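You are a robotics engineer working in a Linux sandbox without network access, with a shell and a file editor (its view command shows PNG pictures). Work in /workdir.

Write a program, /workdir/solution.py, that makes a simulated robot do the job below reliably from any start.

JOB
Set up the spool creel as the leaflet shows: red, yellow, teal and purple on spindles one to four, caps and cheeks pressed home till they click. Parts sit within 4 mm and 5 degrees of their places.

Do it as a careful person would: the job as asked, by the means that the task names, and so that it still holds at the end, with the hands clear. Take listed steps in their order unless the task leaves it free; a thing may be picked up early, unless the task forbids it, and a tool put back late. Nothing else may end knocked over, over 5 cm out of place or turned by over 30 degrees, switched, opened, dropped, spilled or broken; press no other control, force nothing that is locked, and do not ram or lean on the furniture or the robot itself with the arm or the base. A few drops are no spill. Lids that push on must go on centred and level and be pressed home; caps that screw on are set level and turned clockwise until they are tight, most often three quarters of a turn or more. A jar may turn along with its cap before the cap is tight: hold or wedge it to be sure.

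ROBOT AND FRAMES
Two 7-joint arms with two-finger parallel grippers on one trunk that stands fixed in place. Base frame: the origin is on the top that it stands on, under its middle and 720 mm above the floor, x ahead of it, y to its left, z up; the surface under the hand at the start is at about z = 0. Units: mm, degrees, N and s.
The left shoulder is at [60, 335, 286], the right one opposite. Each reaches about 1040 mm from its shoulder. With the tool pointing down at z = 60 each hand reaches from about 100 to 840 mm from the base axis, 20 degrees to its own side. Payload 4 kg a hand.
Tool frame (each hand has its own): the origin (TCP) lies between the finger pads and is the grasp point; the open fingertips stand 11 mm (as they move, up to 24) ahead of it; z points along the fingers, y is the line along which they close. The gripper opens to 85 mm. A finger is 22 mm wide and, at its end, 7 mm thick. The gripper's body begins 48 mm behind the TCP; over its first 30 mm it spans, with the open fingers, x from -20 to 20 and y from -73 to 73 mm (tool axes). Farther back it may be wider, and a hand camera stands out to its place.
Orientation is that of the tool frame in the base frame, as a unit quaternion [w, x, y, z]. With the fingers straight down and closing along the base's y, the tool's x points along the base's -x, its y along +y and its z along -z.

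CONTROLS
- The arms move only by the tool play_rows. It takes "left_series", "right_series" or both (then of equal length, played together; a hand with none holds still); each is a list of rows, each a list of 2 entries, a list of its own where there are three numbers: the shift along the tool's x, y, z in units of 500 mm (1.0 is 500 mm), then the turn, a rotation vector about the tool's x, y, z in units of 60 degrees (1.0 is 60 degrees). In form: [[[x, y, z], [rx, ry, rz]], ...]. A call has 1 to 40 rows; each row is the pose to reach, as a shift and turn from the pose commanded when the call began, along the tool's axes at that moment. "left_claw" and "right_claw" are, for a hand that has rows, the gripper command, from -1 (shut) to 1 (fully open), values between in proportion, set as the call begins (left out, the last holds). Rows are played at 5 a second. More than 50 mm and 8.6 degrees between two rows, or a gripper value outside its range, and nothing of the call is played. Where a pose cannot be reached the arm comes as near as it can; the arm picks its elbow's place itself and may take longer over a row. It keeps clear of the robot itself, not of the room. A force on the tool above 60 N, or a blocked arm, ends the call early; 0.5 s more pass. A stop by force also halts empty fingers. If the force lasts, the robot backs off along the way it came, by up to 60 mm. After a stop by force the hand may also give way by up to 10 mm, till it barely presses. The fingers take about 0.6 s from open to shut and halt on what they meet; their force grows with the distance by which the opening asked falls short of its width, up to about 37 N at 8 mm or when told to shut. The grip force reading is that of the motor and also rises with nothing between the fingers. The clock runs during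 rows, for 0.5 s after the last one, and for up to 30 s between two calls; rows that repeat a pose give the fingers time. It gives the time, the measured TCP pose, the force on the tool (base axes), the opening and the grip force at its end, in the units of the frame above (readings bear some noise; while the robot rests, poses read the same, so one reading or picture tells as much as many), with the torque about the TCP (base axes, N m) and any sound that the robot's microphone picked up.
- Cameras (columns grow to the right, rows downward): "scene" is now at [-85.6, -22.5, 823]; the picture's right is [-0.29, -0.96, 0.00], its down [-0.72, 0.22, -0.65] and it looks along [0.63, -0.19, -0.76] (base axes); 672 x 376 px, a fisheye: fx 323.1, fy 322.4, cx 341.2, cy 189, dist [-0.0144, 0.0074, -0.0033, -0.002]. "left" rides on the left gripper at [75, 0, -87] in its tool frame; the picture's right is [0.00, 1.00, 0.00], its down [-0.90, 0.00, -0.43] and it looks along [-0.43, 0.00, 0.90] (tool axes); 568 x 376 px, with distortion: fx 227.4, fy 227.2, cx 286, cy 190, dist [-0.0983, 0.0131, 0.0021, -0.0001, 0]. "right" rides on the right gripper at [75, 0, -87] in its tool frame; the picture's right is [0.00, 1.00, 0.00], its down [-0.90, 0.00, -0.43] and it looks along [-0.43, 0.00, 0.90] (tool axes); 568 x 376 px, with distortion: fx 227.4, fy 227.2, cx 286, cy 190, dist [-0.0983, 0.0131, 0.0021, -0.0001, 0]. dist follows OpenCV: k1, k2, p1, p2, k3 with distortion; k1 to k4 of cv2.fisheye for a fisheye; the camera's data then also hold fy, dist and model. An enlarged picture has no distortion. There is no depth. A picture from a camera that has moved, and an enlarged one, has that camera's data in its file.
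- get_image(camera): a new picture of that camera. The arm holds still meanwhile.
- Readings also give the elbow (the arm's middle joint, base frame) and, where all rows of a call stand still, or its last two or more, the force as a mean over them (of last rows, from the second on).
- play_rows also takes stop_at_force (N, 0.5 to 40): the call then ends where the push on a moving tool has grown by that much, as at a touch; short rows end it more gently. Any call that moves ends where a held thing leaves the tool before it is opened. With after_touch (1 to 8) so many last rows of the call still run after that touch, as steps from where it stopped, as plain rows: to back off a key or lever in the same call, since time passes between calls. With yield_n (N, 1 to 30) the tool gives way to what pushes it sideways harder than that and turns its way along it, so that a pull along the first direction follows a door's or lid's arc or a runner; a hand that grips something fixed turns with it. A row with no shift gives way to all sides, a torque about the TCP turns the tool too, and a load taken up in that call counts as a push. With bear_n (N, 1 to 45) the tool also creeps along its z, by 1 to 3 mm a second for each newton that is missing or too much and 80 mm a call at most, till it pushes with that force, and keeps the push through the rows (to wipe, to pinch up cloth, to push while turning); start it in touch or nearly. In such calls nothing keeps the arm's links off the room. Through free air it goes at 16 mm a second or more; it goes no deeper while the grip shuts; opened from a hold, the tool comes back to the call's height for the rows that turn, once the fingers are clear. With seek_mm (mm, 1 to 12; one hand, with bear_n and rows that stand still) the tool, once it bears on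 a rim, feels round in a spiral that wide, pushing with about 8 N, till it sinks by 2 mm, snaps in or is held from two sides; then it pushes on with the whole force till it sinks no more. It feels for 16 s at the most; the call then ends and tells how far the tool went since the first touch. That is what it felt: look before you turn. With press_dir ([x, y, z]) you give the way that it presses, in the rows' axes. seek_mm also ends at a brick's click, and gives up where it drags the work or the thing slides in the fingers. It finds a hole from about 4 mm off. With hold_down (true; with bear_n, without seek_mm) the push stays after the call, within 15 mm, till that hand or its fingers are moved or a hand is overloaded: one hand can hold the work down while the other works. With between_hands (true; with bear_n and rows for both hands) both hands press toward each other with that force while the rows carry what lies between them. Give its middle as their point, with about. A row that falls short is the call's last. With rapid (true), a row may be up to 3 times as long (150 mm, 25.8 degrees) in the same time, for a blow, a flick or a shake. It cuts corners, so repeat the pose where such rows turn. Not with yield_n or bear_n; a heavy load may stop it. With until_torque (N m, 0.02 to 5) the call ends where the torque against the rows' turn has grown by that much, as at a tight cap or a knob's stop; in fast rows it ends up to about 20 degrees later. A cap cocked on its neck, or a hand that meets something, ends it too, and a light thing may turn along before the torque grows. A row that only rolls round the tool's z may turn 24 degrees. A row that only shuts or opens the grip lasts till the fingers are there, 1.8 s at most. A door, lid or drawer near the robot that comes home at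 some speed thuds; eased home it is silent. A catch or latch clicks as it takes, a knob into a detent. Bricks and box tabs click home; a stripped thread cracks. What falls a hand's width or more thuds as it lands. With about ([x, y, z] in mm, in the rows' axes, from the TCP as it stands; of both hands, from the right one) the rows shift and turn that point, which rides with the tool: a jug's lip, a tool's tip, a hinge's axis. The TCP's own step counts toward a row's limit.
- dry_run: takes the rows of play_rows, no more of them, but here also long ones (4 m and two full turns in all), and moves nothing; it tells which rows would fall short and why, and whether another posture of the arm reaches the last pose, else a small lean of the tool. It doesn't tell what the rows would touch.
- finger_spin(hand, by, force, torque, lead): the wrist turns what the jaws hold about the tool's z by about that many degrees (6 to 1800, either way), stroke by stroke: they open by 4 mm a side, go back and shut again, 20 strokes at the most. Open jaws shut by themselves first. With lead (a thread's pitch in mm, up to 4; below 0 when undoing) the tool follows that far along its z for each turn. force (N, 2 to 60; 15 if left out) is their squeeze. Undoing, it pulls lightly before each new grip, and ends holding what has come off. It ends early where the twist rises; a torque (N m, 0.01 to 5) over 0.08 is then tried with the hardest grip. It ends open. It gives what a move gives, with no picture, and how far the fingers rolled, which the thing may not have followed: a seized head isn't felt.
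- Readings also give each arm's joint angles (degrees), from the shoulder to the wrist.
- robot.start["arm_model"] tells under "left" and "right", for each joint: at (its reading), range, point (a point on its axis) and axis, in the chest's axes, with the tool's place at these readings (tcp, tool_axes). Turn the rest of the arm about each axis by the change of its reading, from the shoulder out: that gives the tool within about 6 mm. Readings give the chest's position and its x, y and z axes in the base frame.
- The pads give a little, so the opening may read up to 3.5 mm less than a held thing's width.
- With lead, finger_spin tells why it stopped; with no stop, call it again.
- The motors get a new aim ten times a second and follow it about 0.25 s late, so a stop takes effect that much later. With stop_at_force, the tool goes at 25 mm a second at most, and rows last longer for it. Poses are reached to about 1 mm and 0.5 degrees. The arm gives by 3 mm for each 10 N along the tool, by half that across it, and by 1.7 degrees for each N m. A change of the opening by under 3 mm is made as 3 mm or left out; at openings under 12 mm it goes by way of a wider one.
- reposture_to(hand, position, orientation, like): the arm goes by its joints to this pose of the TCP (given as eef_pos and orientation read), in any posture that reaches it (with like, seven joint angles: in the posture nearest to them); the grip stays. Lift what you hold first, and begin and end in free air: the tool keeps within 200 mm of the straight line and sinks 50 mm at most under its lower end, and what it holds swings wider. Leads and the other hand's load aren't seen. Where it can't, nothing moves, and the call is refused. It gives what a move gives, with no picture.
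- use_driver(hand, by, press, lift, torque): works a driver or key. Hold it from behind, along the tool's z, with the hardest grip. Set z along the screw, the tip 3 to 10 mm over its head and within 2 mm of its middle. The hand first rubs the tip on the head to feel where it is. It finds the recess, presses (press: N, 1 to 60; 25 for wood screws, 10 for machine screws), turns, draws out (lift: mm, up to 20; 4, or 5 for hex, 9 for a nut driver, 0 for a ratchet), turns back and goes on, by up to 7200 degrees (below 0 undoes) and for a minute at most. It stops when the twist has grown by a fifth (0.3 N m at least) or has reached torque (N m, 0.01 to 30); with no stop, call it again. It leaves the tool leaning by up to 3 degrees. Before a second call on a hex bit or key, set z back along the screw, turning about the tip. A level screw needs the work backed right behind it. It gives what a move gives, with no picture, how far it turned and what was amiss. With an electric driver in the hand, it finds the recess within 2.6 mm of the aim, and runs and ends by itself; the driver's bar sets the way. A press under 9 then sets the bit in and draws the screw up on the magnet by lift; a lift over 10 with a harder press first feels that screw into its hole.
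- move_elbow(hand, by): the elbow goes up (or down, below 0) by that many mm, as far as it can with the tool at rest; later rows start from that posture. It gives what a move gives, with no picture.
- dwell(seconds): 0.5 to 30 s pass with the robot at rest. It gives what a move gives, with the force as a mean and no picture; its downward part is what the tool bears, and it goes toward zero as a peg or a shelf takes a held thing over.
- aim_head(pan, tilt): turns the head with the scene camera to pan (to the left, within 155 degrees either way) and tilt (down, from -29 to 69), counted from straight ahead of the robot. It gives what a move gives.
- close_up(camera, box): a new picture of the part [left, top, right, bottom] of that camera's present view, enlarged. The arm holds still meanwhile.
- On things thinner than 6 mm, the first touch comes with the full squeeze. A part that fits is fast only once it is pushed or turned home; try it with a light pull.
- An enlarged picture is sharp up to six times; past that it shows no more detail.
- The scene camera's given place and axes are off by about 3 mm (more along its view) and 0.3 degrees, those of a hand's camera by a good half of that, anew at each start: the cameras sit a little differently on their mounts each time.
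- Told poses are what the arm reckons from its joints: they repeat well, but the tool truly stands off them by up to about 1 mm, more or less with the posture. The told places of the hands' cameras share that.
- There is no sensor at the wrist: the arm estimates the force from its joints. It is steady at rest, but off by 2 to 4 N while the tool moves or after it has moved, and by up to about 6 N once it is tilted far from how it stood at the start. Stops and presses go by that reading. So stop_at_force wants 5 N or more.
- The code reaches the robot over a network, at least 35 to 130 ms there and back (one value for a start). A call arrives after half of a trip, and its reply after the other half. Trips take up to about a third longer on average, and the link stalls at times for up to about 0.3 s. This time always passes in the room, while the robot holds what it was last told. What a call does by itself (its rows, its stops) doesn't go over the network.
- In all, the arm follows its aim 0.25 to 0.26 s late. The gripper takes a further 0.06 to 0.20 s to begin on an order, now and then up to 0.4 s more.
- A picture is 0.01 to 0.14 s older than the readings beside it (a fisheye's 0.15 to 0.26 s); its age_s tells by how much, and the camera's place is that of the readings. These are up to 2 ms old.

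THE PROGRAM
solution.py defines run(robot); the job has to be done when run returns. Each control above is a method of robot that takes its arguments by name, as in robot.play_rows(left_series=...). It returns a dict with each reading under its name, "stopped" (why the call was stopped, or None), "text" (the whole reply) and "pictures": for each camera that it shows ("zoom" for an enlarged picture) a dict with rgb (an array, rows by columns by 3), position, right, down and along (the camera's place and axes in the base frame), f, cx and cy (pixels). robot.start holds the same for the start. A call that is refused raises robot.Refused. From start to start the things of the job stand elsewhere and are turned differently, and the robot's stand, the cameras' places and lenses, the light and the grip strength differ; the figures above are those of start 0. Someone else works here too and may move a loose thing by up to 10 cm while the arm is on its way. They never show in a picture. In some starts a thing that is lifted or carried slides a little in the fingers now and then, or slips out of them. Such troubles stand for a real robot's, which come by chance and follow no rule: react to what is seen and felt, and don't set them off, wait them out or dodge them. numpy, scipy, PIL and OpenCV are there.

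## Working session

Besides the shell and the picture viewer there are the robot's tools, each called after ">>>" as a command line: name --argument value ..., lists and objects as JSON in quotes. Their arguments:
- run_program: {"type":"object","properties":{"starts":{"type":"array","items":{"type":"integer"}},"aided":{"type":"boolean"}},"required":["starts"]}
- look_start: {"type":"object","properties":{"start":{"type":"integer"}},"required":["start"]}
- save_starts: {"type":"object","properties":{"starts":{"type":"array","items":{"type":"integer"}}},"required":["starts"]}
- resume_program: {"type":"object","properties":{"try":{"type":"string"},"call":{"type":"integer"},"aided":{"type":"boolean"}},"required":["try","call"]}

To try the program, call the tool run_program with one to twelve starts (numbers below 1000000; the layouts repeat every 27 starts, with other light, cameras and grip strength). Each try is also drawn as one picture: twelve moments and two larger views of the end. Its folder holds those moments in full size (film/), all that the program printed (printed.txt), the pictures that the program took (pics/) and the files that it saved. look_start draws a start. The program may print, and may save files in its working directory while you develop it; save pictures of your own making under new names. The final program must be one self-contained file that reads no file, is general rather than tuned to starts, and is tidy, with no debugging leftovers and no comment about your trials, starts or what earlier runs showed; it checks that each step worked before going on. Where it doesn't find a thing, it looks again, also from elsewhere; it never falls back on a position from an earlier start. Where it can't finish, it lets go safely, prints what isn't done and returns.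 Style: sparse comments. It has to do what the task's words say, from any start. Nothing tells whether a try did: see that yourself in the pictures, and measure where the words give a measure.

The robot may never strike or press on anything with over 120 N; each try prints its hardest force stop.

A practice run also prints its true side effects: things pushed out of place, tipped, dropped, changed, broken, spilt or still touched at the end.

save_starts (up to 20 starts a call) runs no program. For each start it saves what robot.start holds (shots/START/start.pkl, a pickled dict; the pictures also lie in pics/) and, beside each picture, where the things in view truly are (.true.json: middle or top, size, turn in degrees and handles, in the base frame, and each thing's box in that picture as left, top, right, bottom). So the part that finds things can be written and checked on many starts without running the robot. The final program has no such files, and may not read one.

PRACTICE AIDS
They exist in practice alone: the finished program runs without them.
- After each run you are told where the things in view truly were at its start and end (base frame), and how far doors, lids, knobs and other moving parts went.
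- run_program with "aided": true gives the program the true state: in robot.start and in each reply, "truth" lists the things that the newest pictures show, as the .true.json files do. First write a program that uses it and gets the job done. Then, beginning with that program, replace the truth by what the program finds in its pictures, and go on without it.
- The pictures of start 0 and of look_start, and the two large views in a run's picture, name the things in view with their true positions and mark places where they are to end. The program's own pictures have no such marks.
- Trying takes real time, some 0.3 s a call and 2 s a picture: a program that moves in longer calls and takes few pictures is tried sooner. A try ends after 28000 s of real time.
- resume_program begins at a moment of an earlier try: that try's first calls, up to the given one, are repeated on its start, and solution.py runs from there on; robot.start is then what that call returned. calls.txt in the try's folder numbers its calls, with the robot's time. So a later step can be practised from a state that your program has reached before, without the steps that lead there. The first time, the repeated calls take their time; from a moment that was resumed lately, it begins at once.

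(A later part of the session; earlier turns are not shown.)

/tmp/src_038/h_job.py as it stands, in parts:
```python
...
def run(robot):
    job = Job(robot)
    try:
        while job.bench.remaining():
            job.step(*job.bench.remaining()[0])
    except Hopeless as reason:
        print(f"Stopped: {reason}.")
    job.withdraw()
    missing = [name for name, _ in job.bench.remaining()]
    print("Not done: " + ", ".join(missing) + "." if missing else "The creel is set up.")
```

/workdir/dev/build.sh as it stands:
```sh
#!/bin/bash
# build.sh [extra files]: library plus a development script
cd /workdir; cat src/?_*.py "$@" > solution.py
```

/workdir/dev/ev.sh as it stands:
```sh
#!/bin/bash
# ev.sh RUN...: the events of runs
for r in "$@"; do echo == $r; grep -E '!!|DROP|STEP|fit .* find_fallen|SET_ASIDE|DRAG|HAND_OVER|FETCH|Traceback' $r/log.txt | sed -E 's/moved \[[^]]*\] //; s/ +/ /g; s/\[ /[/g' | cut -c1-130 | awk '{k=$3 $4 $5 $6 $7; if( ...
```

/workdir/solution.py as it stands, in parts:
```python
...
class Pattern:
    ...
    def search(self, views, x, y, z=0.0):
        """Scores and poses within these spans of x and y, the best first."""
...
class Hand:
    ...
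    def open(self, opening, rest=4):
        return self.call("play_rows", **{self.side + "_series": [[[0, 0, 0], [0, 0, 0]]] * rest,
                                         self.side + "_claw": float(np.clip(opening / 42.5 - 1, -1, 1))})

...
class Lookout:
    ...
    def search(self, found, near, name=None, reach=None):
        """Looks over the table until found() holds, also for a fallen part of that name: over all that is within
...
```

>>> run_program --starts '[81,85,89,93,97,100]'

```text
start 81: the program ran to its end; ended at 937 s after 478 calls; force stops 0; side effects: none; picture: runs/039_start81/film.png
truly, at the start (base frame, mm): creel base middle [319.0, -182.0, 58.0], turned -89.0 degrees; felt brake washer middle [244.0, 212.0, 19.0], turned -90.0 degrees; red yarn spool middle [95.0, 89.0, 35.0], turned -173.0 degrees; felt brake washer middle [298.0, 212.0, 19.0], turned -90.0 degrees; yellow yarn spool middle [314.0, 29.0, 35.0], turned -17.0 degrees; felt brake washer middle [352.0, 212.0, 19.0], turned -90.0 degrees; teal yarn spool middle [153.0, -105.0, 35.0], turned 117.0 degrees; felt brake washer middle [406.0, 212.0, 19.0], turned -90.0 degrees; purple yarn spool middle [337.0, 132.0, 35.0], turned 86.0 degrees; tension bar middle [289.0, -488.0, 21.0], turned -99.0 degrees; tension bar middle [281.0, -542.0, 21.0], turned -99.0 degrees; reed middle [273.0, -598.0, 47.0], turned -9.0 degrees; stop cap middle [421.0, 367.0, 10.0], turned -92.0 degrees; stop cap middle [123.0, 26.0, 10.0], turned 32.0 degrees; stop cap middle [526.0, 73.0, 10.0], turned 118.0 degrees; stop cap middle [269.0, 339.0, 10.0], turned -72.0 degrees
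truly, at the end (base frame, mm): creel base middle [319.0, -182.0, 58.0], turned -89.0 degrees; felt brake washer middle [367.0, -216.0, 28.0], turned 164.0 degrees; red yarn spool middle [364.0, -77.0, 65.0], turned 135.0 degrees; felt brake washer middle [364.0, -76.0, 28.0], turned -170.0 degrees; yellow yarn spool middle [365.0, -145.0, 65.0], turned -60.0 degrees; felt brake washer middle [369.0, -285.0, 28.0], turned 76.0 degrees; teal yarn spool middle [367.0, -216.0, 65.0], turned 133.0 degrees; felt brake washer middle [365.0, -145.0, 28.0], turned 65.0 degrees; purple yarn spool middle [368.0, -286.0, 65.0], turned 58.0 degrees; tension bar middle [300.0, -182.0, 66.0], turned 1.0 degrees; tension bar middle [258.0, -183.0, 66.0], turned 1.0 degrees; reed middle [279.0, -183.0, 68.0], turned 91.0 degrees; stop cap middle [367.0, -216.0, 113.0], turned 148.0 degrees; stop cap middle [365.0, -146.0, 113.0], turned -57.0 degrees; stop cap middle [368.0, -286.0, 113.0], turned 59.0 degrees; stop cap middle [364.0, -76.0, 113.0], turned -40.0 degrees
The creel is set up.
sim 937 s, 478 calls, cpu 58

start 85: the program ran to its end; ended at 977 s after 487 calls; force stops 0; side effects: none; picture: runs/039_start85/film.png
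truly, at the start (base frame, mm): creel base middle [329.0, -173.0, 58.0], turned -85.0 degrees; felt brake washer middle [244.0, 212.0, 19.0], turned -90.0 degrees; red yarn spool middle [40.0, 141.0, 35.0], turned -80.0 degrees; felt brake washer middle [298.0, 212.0, 19.0], turned -90.0 degrees; yellow yarn spool middle [139.0, 10.0, 35.0], turned 58.0 degrees; felt brake washer middle [352.0, 212.0, 19.0], turned -90.0 degrees; teal yarn spool middle [408.0, 73.0, 35.0], turned 90.0 degrees; felt brake washer middle [406.0, 212.0, 19.0], turned -90.0 degrees; purple yarn spool middle [504.0, 365.0, 35.0], turned 157.0 degrees; tension bar middle [316.0, -479.0, 21.0], turned -94.0 degrees; tension bar middle [312.0, -533.0, 21.0], turned -94.0 degrees; reed middle [308.0, -589.0, 47.0], turned -4.0 degrees; stop cap middle [311.0, 117.0, 10.0], turned 161.0 degrees; stop cap middle [610.0, 96.0, 10.0], turned -29.0 degrees; stop cap middle [607.0, 150.0, 10.0], turned 179.0 degrees; slotted cheek middle [256.0, -405.0, 43.0], turned -94.0 degrees
truly, at the end (base frame, mm): creel base middle [329.0, -173.0, 58.0], turned -85.0 degrees; red yarn spool middle [367.0, -64.0, 65.0], turned -135.0 degrees; felt brake washer middle [372.0, -134.0, 28.0], turned 75.0 degrees; yellow yarn spool middle [373.0, -134.0, 65.0], turned -26.0 degrees; felt brake washer middle [379.0, -204.0, 28.0], turned -124.0 degrees; teal yarn spool middle [379.0, -205.0, 65.0], turned 66.0 degrees; felt brake washer middle [385.0, -274.0, 28.0], turned -81.0 degrees; purple yarn spool middle [385.0, -275.0, 65.0], turned 152.0 degrees; tension bar middle [310.0, -174.0, 66.0], turned 5.0 degrees; tension bar middle [268.0, -179.0, 66.0], turned 5.0 degrees; reed middle [289.0, -177.0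, 68.0], turned 95.0 degrees; stop cap middle [366.0, -64.0, 113.0], turned -127.0 degrees; stop cap middle [373.0, -134.0, 113.0], turned 121.0 degrees; stop cap middle [385.0, -274.0, 113.0], turned -54.0 degrees; stop cap middle [379.0, -204.0, 113.0], turned 139.0 degrees; slotted cheek middle [280.0, -77.0, 47.0], turned -85.0 degrees
The creel is set up.
sim 976 s, 487 calls, cpu 63

start 89: the program ran to its end; ended at 1041 s after 512 calls; force stops 0; side effects: none; picture: runs/039_start89/film.png
truly, at the start (base frame, mm): creel base middle [330.0, -175.0, 58.0], turned -99.0 degrees; felt brake washer middle [244.0, 212.0, 19.0], turned -90.0 degrees; red yarn spool middle [162.0, -164.0, 35.0], turned -97.0 degrees; felt brake washer middle [298.0, 212.0, 19.0], turned -90.0 degrees; yellow yarn spool middle [69.0, 151.0, 35.0], turned 91.0 degrees; felt brake washer middle [352.0, 212.0, 19.0], turned -90.0 degrees; teal yarn spool middle [316.0, 125.0, 35.0], turned 65.0 degrees; felt brake washer middle [406.0, 212.0, 19.0], turned -90.0 degrees; purple yarn spool middle [444.0, 41.0, 35.0], turned -177.0 degrees; tension bar middle [267.0, -485.0, 21.0], turned -88.0 degrees; tension bar middle [269.0, -540.0, 21.0], turned -88.0 degrees; reed middle [271.0, -596.0, 47.0], turned 2.0 degrees; stop cap middle [134.0, 225.0, 10.0], turned 3.0 degrees; stop cap middle [457.0, 137.0, 10.0], turned -179.0 degrees; stop cap middle [584.0, 125.0, 10.0], turned -82.0 degrees; stop cap middle [453.0, 313.0, 10.0], turned -17.0 degrees
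truly, at the end (base frame, mm): creel base middle [330.0, -175.0, 58.0], turned -99.0 degrees; felt brake washer middle [392.0, -79.0, 28.0], turned -161.0 degrees; red yarn spool middle [393.0, -78.0, 65.0], turned -60.0 degrees; felt brake washer middle [381.0, -148.0, 28.0], turned 56.0 degrees; yellow yarn spool middle [382.0, -148.0, 65.0], turned 24.0 degrees; felt brake washer middle [371.0, -216.0, 28.0], turned 63.0 degrees; teal yarn spool middle [371.0, -216.0, 65.0], turned 27.0 degrees; felt brake washer middle [361.0, -287.0, 28.0], turned -81.0 degrees; purple yarn spool middle [361.0, -286.0, 65.0], turned -141.0 degrees; tension bar middle [311.0, -172.0, 66.0], turned -9.0 degrees; tension bar middle [269.0, -167.0, 66.0], turned 171.0 degrees; reed middle [290.0, -170.0, 68.0], turned 81.0 degrees; stop cap middle [381.0, -148.0, 113.0], turned -35.0 degrees; stop cap middle [392.0, -78.0, 113.0], turned 173.0 degrees; stop cap middle [361.0, -286.0, 113.0], turned -106.0 degrees; stop cap middle [371.0, -217.0, 113.0], turned -56.0 degrees
The creel is set up.
sim 1041 s, 512 calls, cpu 63

start 93: the program ran to its end; ended at 995 s after 497 calls; force stops 0; side effects: none; picture: runs/039_start93/film.png
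truly, at the start (base frame, mm): creel base middle [331.0, 142.0, 58.0], turned -87.0 degrees; felt brake washer middle [236.0, 513.0, 19.0], turned -84.0 degrees; red yarn spool middle [86.0, 201.0, 35.0], turned -102.0 degrees; felt brake washer middle [290.0, 518.0, 19.0], turned -84.0 degrees; yellow yarn spool middle [179.0, 187.0, 35.0], turned 179.0 degrees; felt brake washer middle [343.0, 523.0, 19.0], turned -84.0 degrees; teal yarn spool middle [279.0, 391.0, 35.0], turned -63.0 degrees; felt brake washer middle [397.0, 529.0, 19.0], turned -84.0 degrees; purple yarn spool middle [380.0, 405.0, 35.0], turned 50.0 degrees; tension bar middle [322.0, -148.0, 21.0], turned -97.0 degrees; tension bar middle [315.0, -203.0, 21.0], turned -97.0 degrees; reed middle [309.0, -258.0, 47.0], turned -7.0 degrees; stop cap middle [154.0, 300.0, 10.0], turned 159.0 degrees; stop cap middle [477.0, 547.0, 10.0], turned 19.0 degrees; stop cap middle [369.0, 335.0, 10.0], turned -175.0 degrees; stop cap middle [514.0, 351.0, 10.0], turned 162.0 degrees
truly, at the end (base frame, mm): creel base middle [331.0, 142.0, 58.0], turned -87.0 degrees; felt brake washer middle [380.0, 108.0, 28.0], turned -171.0 degrees; red yarn spool middle [373.0, 249.0, 65.0], turned -159.0 degrees; felt brake washer middle [383.0, 39.0, 28.0], turned 145.0 degrees; yellow yarn spool middle [376.0, 179.0, 65.0], turned 146.0 degrees; felt brake washer middle [373.0, 249.0, 28.0], turned -36.0 degrees; teal yarn spool middle [380.0, 108.0, 65.0], turned -45.0 degrees; felt brake washer middle [376.0, 179.0, 28.0], turned 174.0 degrees; purple yarn spool middle [383.0, 39.0, 65.0], turned -35.0 degrees; tension bar middle [312.0, 142.0, 66.0], turned 3.0 degrees; tension bar middle [270.0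, 140.0, 66.0], turned 3.0 degrees; reed middle [291.0, 141.0, 68.0], turned 93.0 degrees; stop cap middle [383.0, 39.0, 113.0], turned 131.0 degrees; stop cap middle [380.0, 109.0, 113.0], turned -84.0 degrees; stop cap middle [376.0, 179.0, 113.0], turned 173.0 degrees; stop cap middle [373.0, 249.0, 113.0], turned -167.0 degrees
The creel is set up.
sim 995 s, 497 calls, cpu 64

start 97: the program ran to its end; ended at 1155 s after 558 calls; force stops 0; side effects: none; picture: runs/039_start97/film.png
truly, at the start (base frame, mm): creel base middle [260.0, -102.0, 58.0], turned -169.0 degrees; felt brake washer middle [307.0, 316.0, 19.0], turned -92.0 degrees; red yarn spool middle [297.0, 153.0, 35.0], turned 7.0 degrees; felt brake washer middle [361.0, 314.0, 19.0], turned -92.0 degrees; yellow yarn spool middle [444.0, 223.0, 35.0], turned -95.0 degrees; felt brake washer middle [415.0, 313.0, 19.0], turned -92.0 degrees; teal yarn spool middle [97.0, 137.0, 35.0], turned -86.0 degrees; felt brake washer middle [469.0, 311.0, 19.0], turned -92.0 degrees; purple yarn spool middle [360.0, 491.0, 35.0], turned 64.0 degrees; tension bar middle [270.0, -373.0, 21.0], turned -71.0 degrees; tension bar middle [288.0, -425.0, 21.0], turned -71.0 degrees; reed middle [306.0, -478.0, 47.0], turned 19.0 degrees; stop cap middle [261.0, 70.0, 10.0], turned 175.0 degrees; stop cap middle [364.0, 92.0, 10.0], turned -109.0 degrees; stop cap middle [408.0, 78.0, 10.0], turned -140.0 degrees; slotted cheek middle [186.0, -329.0, 43.0], turned -71.0 degrees
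truly, at the end (base frame, mm): creel base middle [260.0, -102.0, 58.0], turned -169.0 degrees; felt brake washer middle [165.0, -168.0, 28.0], turned 146.0 degrees; red yarn spool middle [370.0, -129.0, 65.0], turned 3.0 degrees; felt brake washer middle [371.0, -129.0, 28.0], turned -69.0 degrees; yellow yarn spool middle [302.0, -142.0, 65.0], turned -115.0 degrees; felt brake washer middle [303.0, -142.0, 28.0], turned 171.0 degrees; teal yarn spool middle [234.0, -156.0, 65.0], turned -135.0 degrees; felt brake washer middle [234.0, -155.0, 28.0], turned -148.0 degrees; purple yarn spool middle [165.0, -168.0, 65.0], turned -1.0 degrees; tension bar middle [257.0, -84.0, 66.0], turned -79.0 degrees; tension bar middle [249.0, -43.0, 66.0], turned -79.0 degrees; reed middle [251.0, -63.0, 68.0], turned 11.0 degrees; stop cap middle [371.0, -129.0, 113.0], turned 141.0 degrees; stop cap middle [165.0, -168.0, 113.0], turned -15.0 degrees; stop cap middle [303.0, -142.0, 113.0], turned -98.0 degrees; stop cap middle [234.0, -155.0, 113.0], turned 170.0 degrees
The creel is set up.
sim 1155 s, 558 calls, cpu 77

start 100: the program ran to its end; ended at 976 s after 490 calls; force stops 0; side effects: none; picture: runs/039_start100/film.png
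truly, at the start (base frame, mm): creel base middle [227.0, -40.0, 58.0], turned 0.0 degrees; felt brake washer middle [239.0, 410.0, 19.0], turned -90.0 degrees; red yarn spool middle [341.0, 122.0, 35.0], turned -135.0 degrees; felt brake washer middle [293.0, 410.0, 19.0], turned -90.0 degrees; yellow yarn spool middle [174.0, 318.0, 35.0], turned -63.0 degrees; felt brake washer middle [347.0, 410.0, 19.0], turned -90.0 degrees; teal yarn spool middle [378.0, 275.0, 35.0], turned -19.0 degrees; felt brake washer middle [401.0, 411.0, 19.0], turned -90.0 degrees; purple yarn spool middle [261.0, 294.0, 35.0], turned -73.0 degrees; tension bar middle [321.0, -264.0, 21.0], turned -87.0 degrees; tension bar middle [323.0, -319.0, 21.0], turned -87.0 degrees; reed middle [326.0, -374.0, 47.0], turned 3.0 degrees; stop cap middle [465.0, 552.0, 10.0], turned 92.0 degrees; stop cap middle [493.0, 507.0, 10.0], turned 102.0 degrees; stop cap middle [188.0, 94.0, 10.0], turned 141.0 degrees; slotted cheek middle [252.0, -198.0, 43.0], turned -87.0 degrees
truly, at the end (base frame, mm): creel base middle [227.0, -40.0, 58.0], turned 0.0 degrees; red yarn spool middle [121.0, 7.0, 65.0], turned -94.0 degrees; felt brake washer middle [191.0, 7.0, 28.0], turned -153.0 degrees; yellow yarn spool middle [192.0, 7.0, 65.0], turned -33.0 degrees; felt brake washer middle [122.0, 8.0, 28.0], turned -116.0 degrees; teal yarn spool middle [261.0, 7.0, 65.0], turned 42.0 degrees; felt brake washer middle [331.0, 7.0, 28.0], turned -49.0 degrees; purple yarn spool middle [331.0, 8.0, 65.0], turned -58.0 degrees; tension bar middle [227.0, -58.0, 66.0], turned -90.0 degrees; tension bar middle [226.0, -100.0, 66.0], turned -90.0 degrees; reed middle [227.0, -80.0, 68.0], turned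 0.0 degrees; stop cap middle [262.0, 7.0, 113.0], turned -58.0 degrees; stop cap middle [192.0, 7.0, 113.0], turned -34.0 degrees; stop cap middle [332.0, 7.0, 113.0], turned 97.0 degrees; stop cap middle [122.0, 7.0, 113.0], turned 116.0 degrees; slotted cheek middle [127.0, -80.0, 47.0], turned 0.0 degrees
The creel is set up.
sim 976 s, 490 calls, cpu 67
```

```bash
cd /workdir; for s in 81 85 89 93 97 100; do echo "== $s"; dev/ev.sh runs/039_start$s | cut -c1-200 | head -20; done
```

```text
== 81
== runs/039_start81
== 85
== runs/039_start85
== 89
== runs/039_start89
 188.4 #81 STEP washer 
 243.3 #104 insert 0.0s !! MISS 104.6
== 93
== runs/039_start93
 432.2 #198 STEP purple spool 
 451.6 #207 !! fetch Lost the purple spool doesn't show clearly
 465.9 #212 fit 95 find_fallen purple spool share 0.95 at [327.73 437.49 0.02] 0.0 err 
 465.9 #212 FETCH purple spool left 
== 97
== runs/039_start97
== 100
== runs/039_start100
```

View /workdir/runs/039_start97/film.png

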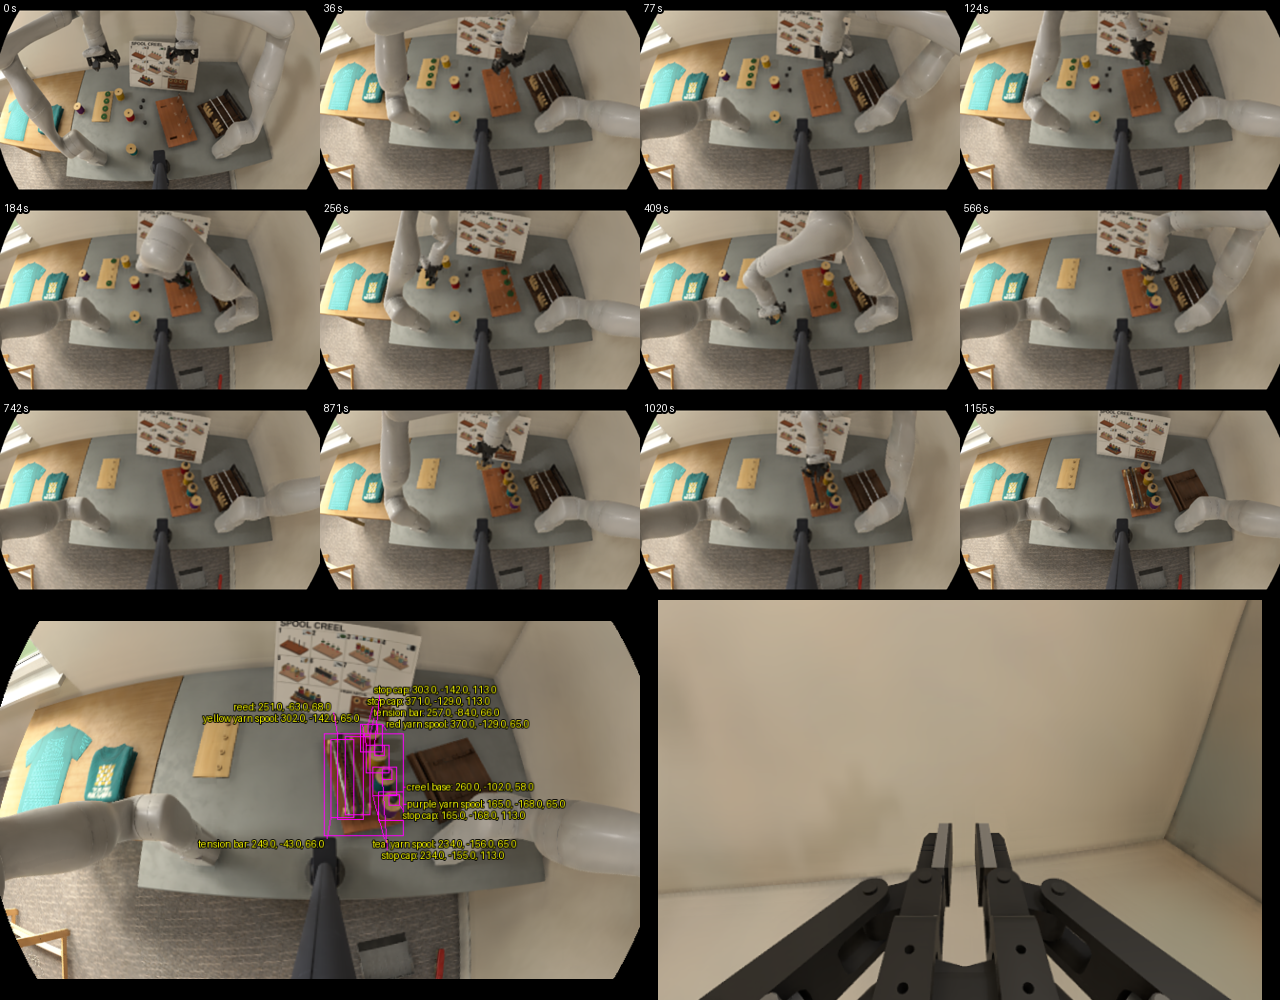

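```bash
cd /workdir; awk '$1>=205 && $1<=275' runs/039_start89/log.txt | cut -c1-230; echo; awk '$1>=430 && $1<=480' runs/039_start93/log.txt | cut -c1-230
```

```text
 205.4 #85    repo l travel 0 {} [358.8 215.6 159.6] q [-12  44 -32  93   0  83 146] F [-0.9  0.9  3. ] gap 45.2 0.1  
 206.4 #86    play l fetch 1 {'left_claw': 0.2} [358.9 215.6 159.7] q [-12  44 -32  93   0  83 146] F [-0.9  1.1  3.2] gap 51.2 0.1  
 206.4 #87 take_stock 0.3s tea0.67@316,125,0 was0.93@405,212,16 was0.80@352,212,15 cap0.76@457,137,0 cap0.71@453,313,0 red0.85@158,-161,0 pur0.85@440,43,0 yel0.72@65,154,0 cap0.83@129,228,0 cap0.76@580,128,0
 206.4 #88   fit 30 fetch* washer share 0.99 moved [-0.17  0.05 -0.15  0.   -0.    0.  ] at [352.06 212.56  15.84] 0.0 err 
 212.3 #89    play l approach 9 {'stop_at_force': 10} [364.6 215.8  56. ] q [-11  55 -29  95   5  71 147] F [ 0.4 -0.2  1.7] gap 51.2 0.2  
 212.3 #90   fit 31 fetch* washer share 0.99 moved [ 0.08 -0.18 -0.03  0.   -0.   -0.  ] at [352.13 212.38  15.81] 0.0 err 
 214.6 #91    play l approach 5 {'stop_at_force': 10} [363.4 215.5  33.3] q [-10  57 -28  95   5  68 148] F [-0.1  0.7  0.9] gap 51.2 0.1  
 216.3 #92    play l fetch 2 {'left_claw': -1.0} [363.5 215.5  33.4] q [-10  57 -28  95   5  68 148] F [0.  0.8 0.8] gap 36.8 30.0  
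 217.7 #93    play l fetch 2 {'stop_at_force': 20} [364.3 215.3  48.3] q [-10  56 -28  95   5  70 148] F [ 0.6 -0.7  1.3] gap 36.8 30.8  
 219.7 #94    play l fetch 7 {} [364.4 215.5 155.7] q [-12  45 -32  92   1  82 146] F [-0.3  0.4  2.1] gap 36.8 30.4  
 219.7 #94 AIM left 
 227.0 #95    repo l travel 0 {} [417.3  78.  206.2] q [ 32  36 -22  83  26  83  23] F [-2.8  1.4  1. ] gap 36.5 31.0  
 231.2 #96    repo l swing 0 {} [413.1 -60.5 174.8] q [ 54  40 -18  84  43  71 -45] F [ 0.  -1.2  0.2] gap 36.5 30.5  
 235.4 #97    repo l swing 0 {} [ 316.7 -228.5  158. ] q [  76   44  -13   85   60   58 -113] F [-1.3  0.5  0.5] gap 36.5 30.6  
 235.4 #98   fit 32 check_load* washer share 1.00 moved [-2.46 -0.27 -0.27  0.01  0.92 -0.  ] at [ 330.79 -230.26  140.1 ] 171.5 err 
 235.4 #99   fit 33 fitted base share 0.89 moved [ 0.04  0.43  0.13  0.01 -0.02  0.14] at [ 331.47 -175.37    0.13] -98.3 err 
 235.4 #100   fit 34 aim base share 0.96 moved [-0.32  0.23  0.02  0.   -0.   -0.  ] at [ 331.74 -175.09    0.15] -98.3 err 
 235.4 #100 INSERT left  
 239.4 #101    play l approach 5 {'stop_at_force': 10} [ 359.  -214.9  139.4] q [  72   45  -12   87   62   53 -112] F [-0.2 -0.6  2.2] gap 36.5 30.1  
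 240.6 #102    play l settle 3 {} [ 359.7 -215.1  138.3] q [  71   45  -12   87   61   53 -112] F [0.7 0.4 1.8] gap 36.5 30.5  
 242.3 #103    play l insert 34 {'stop_at_force': 8} [ 360.  -215.1  131.2] q [  72   46  -11   87   62   53 -112] F [ 0.2 -0.1  1.6] gap 36.5 30.4  STOP
 243.3 #104    play l insert 2 {} [ 359.5 -214.7  148.4] q [  71   44  -12   86   61   54 -110] F [-0.5  2.2  1.1] gap 36.5 30.3  
 243.3 #104 insert 0.0s !! MISS 104.6
 244.4 #105    play l rise 2 {} [ 359.4 -214.8  162.5] q [  71   43  -12   86   59   55 -108] F [-1.5  0.7  0.3] gap 36.5 30.4  
 244.4 #105 AIM left 
 246.2 #106    repo l travel 0 {} [ 323.8 -207.8  185.8] q [  62   45  -35   84   69   72 -110] F [-0.8  0.   1. ] gap 36.5 30.2  
 248.0 #107    repo l travel 0 {} [ 317.7 -222.6  165.6] q [  54   56  -58   85   86   85 -120] F [-1.9  0.8  1.8] gap 36.5 30.0  
 248.0 #108   fit 35 check_load* washer share 1.00 moved [ 0.39 -0.03 -0.33 -0.02  0.51  0.  ] at [ 331.19 -224.17  147.19] 171.6 err 
 248.0 #109   fit 36 fitted base share 0.87 moved [-0.09 -0.09 -0.04 -0.   -0.03 -0.05] at [ 331.39 -175.27   -0.04] -98.3 err 
 248.0 #110   fit 37 aim base share 0.97 moved [-0.22  0.22  0.01  0.   -0.   -0.  ] at [ 331.65 -175.08   -0.02] -98.3 err 
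 248.0 #110 INSERT left  
 252.2 #111    play l approach 6 {'stop_at_force': 10} [ 358.6 -215.5  139.4] q [  49   58  -56   86   89   81 -119] F [-0.3  0.4  3. ] gap 36.5 30.4  
 253.4 #112    play l settle 3 {} [ 359.8 -214.2  138.7] q [  49   58  -56   86   89   80 -120] F [-1.9  0.   1.6] gap 36.5 30.4  
 254.6 #113    play l settle 3 {} [ 359.7 -215.4  137.4] q [  49   58  -56   86   89   81 -119] F [-1.1  0.4  1.6] gap 36.5 30.1  
 255.8 #114    play l settle 3 {} [ 359.8 -215.4  138.5] q [  49   58  -56   86   89   81 -119] F [-0.4  1.   0.3] gap 36.5 30.4  
 263.2 #115    play l insert 34 {'stop_at_force': 8} [ 359.5 -214.7   50.3] q [  51   66  -51   88   95   76 -127] F [-1.1 -0.2  3.1] gap 36.5 30.4  
 263.2 #115 insert 0.0s height 6.3
 264.6 #116    play l let_go 3 {'left_claw': 0.06} [ 359.5 -214.8   50.3] q [  51   66  -51   88   95   76 -128] F [-0.8 -0.8  1.5] gap 45.2 0.1  
 266.6 #117    play l rise 7 {} [ 360.4 -214.7  162.1] q [  49   56  -57   85   87   82 -117] F [-0.8 -0.2  0.3] gap 45.2 0.1  
 266.6 #117 EXAMINE left washer
 266.6 #118   fit 38 examine* washer share 1.00 moved [-0.19  0.08 -0.24 -0.68 -0.13  0.  ] at [ 372.94 -216.52   25.26] -98.3 err 
 266.6 #118 examine 0.1s off 0.7 washer
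 266.6 #118 attempt 2.1s ok
 266.6 #118 STEP washer 
 266.6 #118 TAKE washer 
 266.6 #118 pick 0.3s (np.float64(15.1), 'right', [42.0, 47.0, -0.0, 72.0, -37.0, 60.0, 97.0], 'spin', -60, 'tilt', 32, 'w', 38)
 266.6 #118 FETCH washer right   
 273.1 #119    repo l swing 0 {} [577.9  35.2 527.5] q [ 25  16 -28  67  44  69 -14] F [-0.4 -0.3  1.7] gap 45.2 0.0  

 430.6 #196    play r let_go 3 {'right_claw': 0.38} [380.4 107.6  90.2] q [ 37  43  -4  92 -32  46 105] F [-0.8 -0.6  1.6] gap 58.8 0.1  
 432.2 #197    play r rise 5 {} [379.9 107.8 157.7] q [ 38  37  -3  88 -29  54  99] F [ 0.6 -0.9  0.5] gap 58.8 0.1  
 432.2 #197 EXAMINE right teal spool
 432.2 #198   fit 83 examine* teal spool share 0.93 moved [-0.17 -0.12  0.06  0.01  0.19  0.  ] at [379.17 109.65  30.06] -87.1 err 
 432.2 #198 examine 0.1s off 0.2 teal spool
 432.2 #198 attempt 2.9s ok
 432.2 #198 STEP purple spool 
 432.2 #198 TAKE purple spool 
 432.2 #198 pick 0.4s (np.float64(3.0), 'left', [-11.0, 19.0, 0.0, 107.0, 3.0, 66.0, 10.0], 'spin', 180, 'tilt', 12, 'w', 51.5)
 432.2 #198 FETCH purple spool left   
 435.3 #199    repo r swing 0 {} [584.9 -67.3 592.8] q [ 20   6  -1  69 -14  55  94] F [-1.5  1.   0.5] gap 58.8 0.0  
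 438.2 #200    repo r swing 0 {} [ 319.6 -328.6 1005.8] q [  0 -25   0  50   1  55  90] F [-3.6  3.1  0.8] gap 58.8 0.0  
 441.0 #201    repo l swing 0 {} [554.6 381.3 563.1] q [-5 -3  0 78  2 61 49] F [0.1 1.9 1.6] gap 45.2 0.1  
 443.9 #202    repo l swing 0 {} [380.  404.6 198.7] q [ -9  19   2 107   2  66  11] F [1.8 1.9 0.6] gap 45.2 0.1  
 445.1 #203    play l fetch 1 {'left_claw': 0.52} [380.1 404.7 198.8] q [ -9  19   2 107   2  66  11] F [2.2 1.8 0.8] gap 64.4 0.0  
 445.1 #204 take_stock 1.0s pur0.79@379,405,0 cap0.63@368,335,0 cap0.51@153,301,0 cap0.57@476,547,0 cap0.77@512,347,0
 445.1 #205   fit 84 fetch* purple spool share 0.95 moved [ 0.03 -0.02 -0.18  0.   -0.    0.  ] at [379.5  405.13  -0.21] 0.0 err 
 451.6 #206    play l approach 8 {'stop_at_force': 10} [381.  404.5 100.7] q [-11  29   1 114   3  49   9] F [ 0.   1.2 -0.9] gap 64.4 0.1  
 451.6 #207   fit 85 fetch* purple spool share 0.52 moved [-0.05  0.   -0.13  0.   -0.    0.  ] at [379.45 405.13  -0.34] 0.0 err 
 451.6 #207   fit 86 fetch* purple spool share 0.51 moved [ 0.    0.01 -0.01  0.   -0.    0.  ] at [379.5  405.13  -0.22] 0.0 err 
 451.6 #207   fit 87 fetch* purple spool share 0.52 moved [-0.08  0.01 -0.21  0.   -0.    0.  ] at [379.42 405.13  -0.42] 0.0 err 
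 451.6 #207   fit 88 <genexpr> purple spool share 0.52 moved [-0.   -0.    0.01  0.   -0.    0.  ] at [379.42 405.13  -0.41] 0.0 err 
 451.6 #207 !! fetch Lost the purple spool doesn't show clearly
 451.6 #207 RECOVER 
 453.9 #208    play l rise 4 {} [380.8 404.5 158. ] q [-11  23   1 110   2  59  10] F [0.6 2.2 0.4] gap 64.4 0.1  
 453.9 #208 HUNT purple spool
 457.7 #209    repo l travel 0 {} [387.4 381.4 300.9] q [-12   4  -4 103   0  72  68] F [1.  1.3 0.5] gap 64.4 0.0  
 457.7 #210 FIND_FALLEN left  purple spool 
 457.7 #210   fit 89 ranked purple spool share 0.93 moved [-0.14  0.27 -0.58  0.    0.    0.  ] at [327.84 437.89  -0.58] 0.0 err 
 457.7 #210   fit 90 ranked purple spool share 0.95 moved [-2.    2.2  -2.7   1.34  1.36 -0.  ] at [325.98 439.82  -2.7 ] 0.0 err 
 465.9 #211    repo l travel 0 {} [328.8 450.9 166.8] q [-36  16   2 120 -15  54 -43] F [1.2 1.6 2.6] gap 64.4 0.1  
 465.9 #212   fit 91 ranked purple spool share 0.92 moved [-0.08 -0.41  0.51  0.    0.    0.  ] at [327.75 437.48  -0.07] 0.0 err 
 465.9 #212   fit 92 ranked purple spool share 0.94 moved [ 1.63 -1.97  2.89 -1.12 -1.26  0.  ] at [327.68 437.78   0.1 ] -0.0 err 
 465.9 #212   fit 93 ranked purple spool share 0.93 moved [0.   0.05 0.09 0.   0.   0.  ] at [327.76 437.53   0.03] 0.0 err 
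 465.9 #212   fit 94 ranked purple spool share 0.94 moved [-0.   -0.01 -0.03  0.01  0.01 -0.  ] at [327.68 437.77   0.08] -0.0 err 
 465.9 #212   fit 95 find_fallen purple spool share 0.95 moved [-0.03 -0.04 -0.    0.   -0.    0.  ] at [327.73 437.49   0.02] 0.0 err 
 465.9 #212 TAKE purple spool 
 465.9 #212 pick 0.4s (np.float64(3.5), 'left', [-3.0, 14.0, 15.0, 115.0, 3.0, 62.0, -149.0], 'spin', -15, 'tilt', 12, 'w', 51.5)
 465.9 #212 FETCH purple spool left   
 473.5 #213    repo l travel 0 {} [332.  436.5 197.4] q [  -2   14   16  115    3   62 -149] F [-0.4  1.5 -1. ] gap 64.4 0.1  
 474.4 #214    play l fetch 1 {'left_claw': 0.52} [332.  436.5 197.5] q [  -2   14   16  115    3   62 -149] F [-0.4  1.5 -1.2] gap 64.4 0.1  
 474.4 #215 take_stock 0.1s cap0.63@368,335,0 cap0.51@153,301,0 cap0.57@476,547,0 cap0.77@512,347,0
 474.4 #216   fit 96 fetch* purple spool share 0.96 moved [ 0.25 -0.5   0.04  0.    0.    0.  ] at [328.01 437.03   0.07] 0.0 err 
 479.8 #217    play l approach 8 {'stop_at_force': 10} [329.4 436.4 101.9] q [  -4   25   15  123    0   43 -146] F [-0.1  2.2  1.4] gap 64.4 0.0  
 479.8 #218   fit 97 fetch* purple spool share 0.93 moved [-0.04 -0.21 -0.39  0.    0.   -0.  ] at [327.97 436.82  -0.33] 0.0 err 
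```

```bash
cd /workdir; dev/build.sh; cp solution.py /tmp/solution_plain_039.py; python3 - <<'E'
import ast,re,collections
s=open('solution.py').read(); t=ast.parse(s)
defs=set()
for n in ast.walk(t):
    if isinstance(n,(ast.FunctionDef,ast.ClassDef)): defs.add(n.name)
    elif isinstance(n,ast.Name) and isinstance(n.ctx,ast.Store): defs.add(n.id)
    elif isinstance(n,ast.Attribute) and isinstance(n.ctx,ast.Store): defs.add(n.attr)
    elif isinstance(n,ast.alias): defs.add((n.asname or n.name).split('.')[0])
    elif isinstance(n,ast.arg): defs.add(n.arg)
used={n.id for n in ast.walk(t) if isinstance(n,ast.Name) and isinstance(n.ctx,ast.Load)}|{n.attr for n in ast.walk(t) if isinstance(n,ast.Attribute) and isinstance(n.ctx,ast.Load)}
print('unused:',sorted(defs-used))
# per function unused args/locals
for f in ast.walk(t):
    if isinstance(f,ast.FunctionDef):
        st={n.id for n in ast.walk(f) if isinstance(n,ast.Name) and isinstance(n.ctx,ast.Store)}|{a.arg for a in f.args.args}
        ld={n.id for n in ast.walk(f) if isinstance(n,ast.Name) and isinstance(n.ctx,ast.Load)}
        u=st-ld-{'_','self'}
        if u: print(f.name,u)
print(max(map(len,s.splitlines())),len(s.splitlines()))
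print([l for l in s.splitlines() if re.search(r'\bopen\(|truth|pickle|print\(|sleep',l) and 'hand.open' not in l and 'taker.open' not in l and 'giver.open' not in l])
E
grep -n '#' solution.py | cut -c1-160
```

```text
unused: ['_', 'run']
120 1878
['    def open(self, opening, rest=4):', '                print(f"The {hand.side} hand stays where it is: {hiccup}.")', '        print(f"Stopped: {reason}.")', '    print("Not done: " + ", ".join(missing) + "." if missing else "The creel is set up.")']
17:# ---------------------------------------------------------------- poses (4 x 4, mm and degrees)
73:# ---------------------------------------------------------------- shapes
209:# ---------------------------------------------------------------- the kit's parts, each in its own frame
247:# ---------------------------------------------------------------- pictures
441:# ---------------------------------------------------------------- finding things by their colours
525:# ---------------------------------------------------------------- the robot's own shape
603:        self.limits[0] = -125, 125      # farther round, the arm gets behind the mast
814:# ---------------------------------------------------------------- how each kind of part is handled
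818:    pose: np.ndarray        # of the tool in the part's frame
820:    opening: float          # of the fingers as they come down
822:    let_go: float           # height over the seat at which the fingers open
837:    turns: np.ndarray       # that leave the part the same
838:    free: tuple             # 0 for the turn that can't be seen
839:    entry: float            # height over its seat at which it meets the spindle, slot or notch
840:    flat: np.ndarray        # how it lies when it has fallen over
841:    hop: float = 2.5        # the step in which it feels for the way in
842:    slide: tuple = (2.5, 0.4, 2)    # how it may shift in the fingers: along them, across and down
843:    slack: float = 7.0      # how much the fingers open to let go
844:    least: float = 0.63     # the share of its outline that has to show before it counts as found
846:    askew: tuple = ()       # how it may lie when it has half missed its seat
895:OFF_SHADOW = [shift(*5 * T[:2, 0]) for T in ANY_WAY[::4]]    # a cap's shadow draws its pattern to one side
1105:# ---------------------------------------------------------------- choosing postures and ways
1365:# ---------------------------------------------------------------- looking for things
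1601:# ---------------------------------------------------------------- the job
```

```bash
cd /workdir; python3 - <<'E'
p='src/h_job.py'; s=open(p).read()
old='''    except Hopeless as reason:
        print(f"Stopped: {reason}.")'''
new='''    except Exception as reason:     # whatever stops the job, the hands still have to let go and draw back
        print(f"Stopped: {reason}.")'''
assert s.count(old)==1
open(p,'w').write(s.replace(old,new))
E
dev/build.sh; rm -rf /tmp/src_040; cp -r src /tmp/src_040; cp solution.py /tmp/solution_040.py; tail -14 solution.py; python3 -c "import solution"; md5sum solution.py
```

```text
            except Hiccup as hiccup:
                print(f"The {hand.side} hand stays where it is: {hiccup}.")


def run(robot):
    job = Job(robot)
    try:
        while job.bench.remaining():
            job.step(*job.bench.remaining()[0])
    except Exception as reason:     # whatever stops the job, the hands still have to let go and draw back
        print(f"Stopped: {reason}.")
    job.withdraw()
    missing = [name for name, _ in job.bench.remaining()]
    print("Not done: " + ", ".join(missing) + "." if missing else "The creel is set up.")
b2ef0654e15d733038a7dfc343ce9992  solution.py
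```

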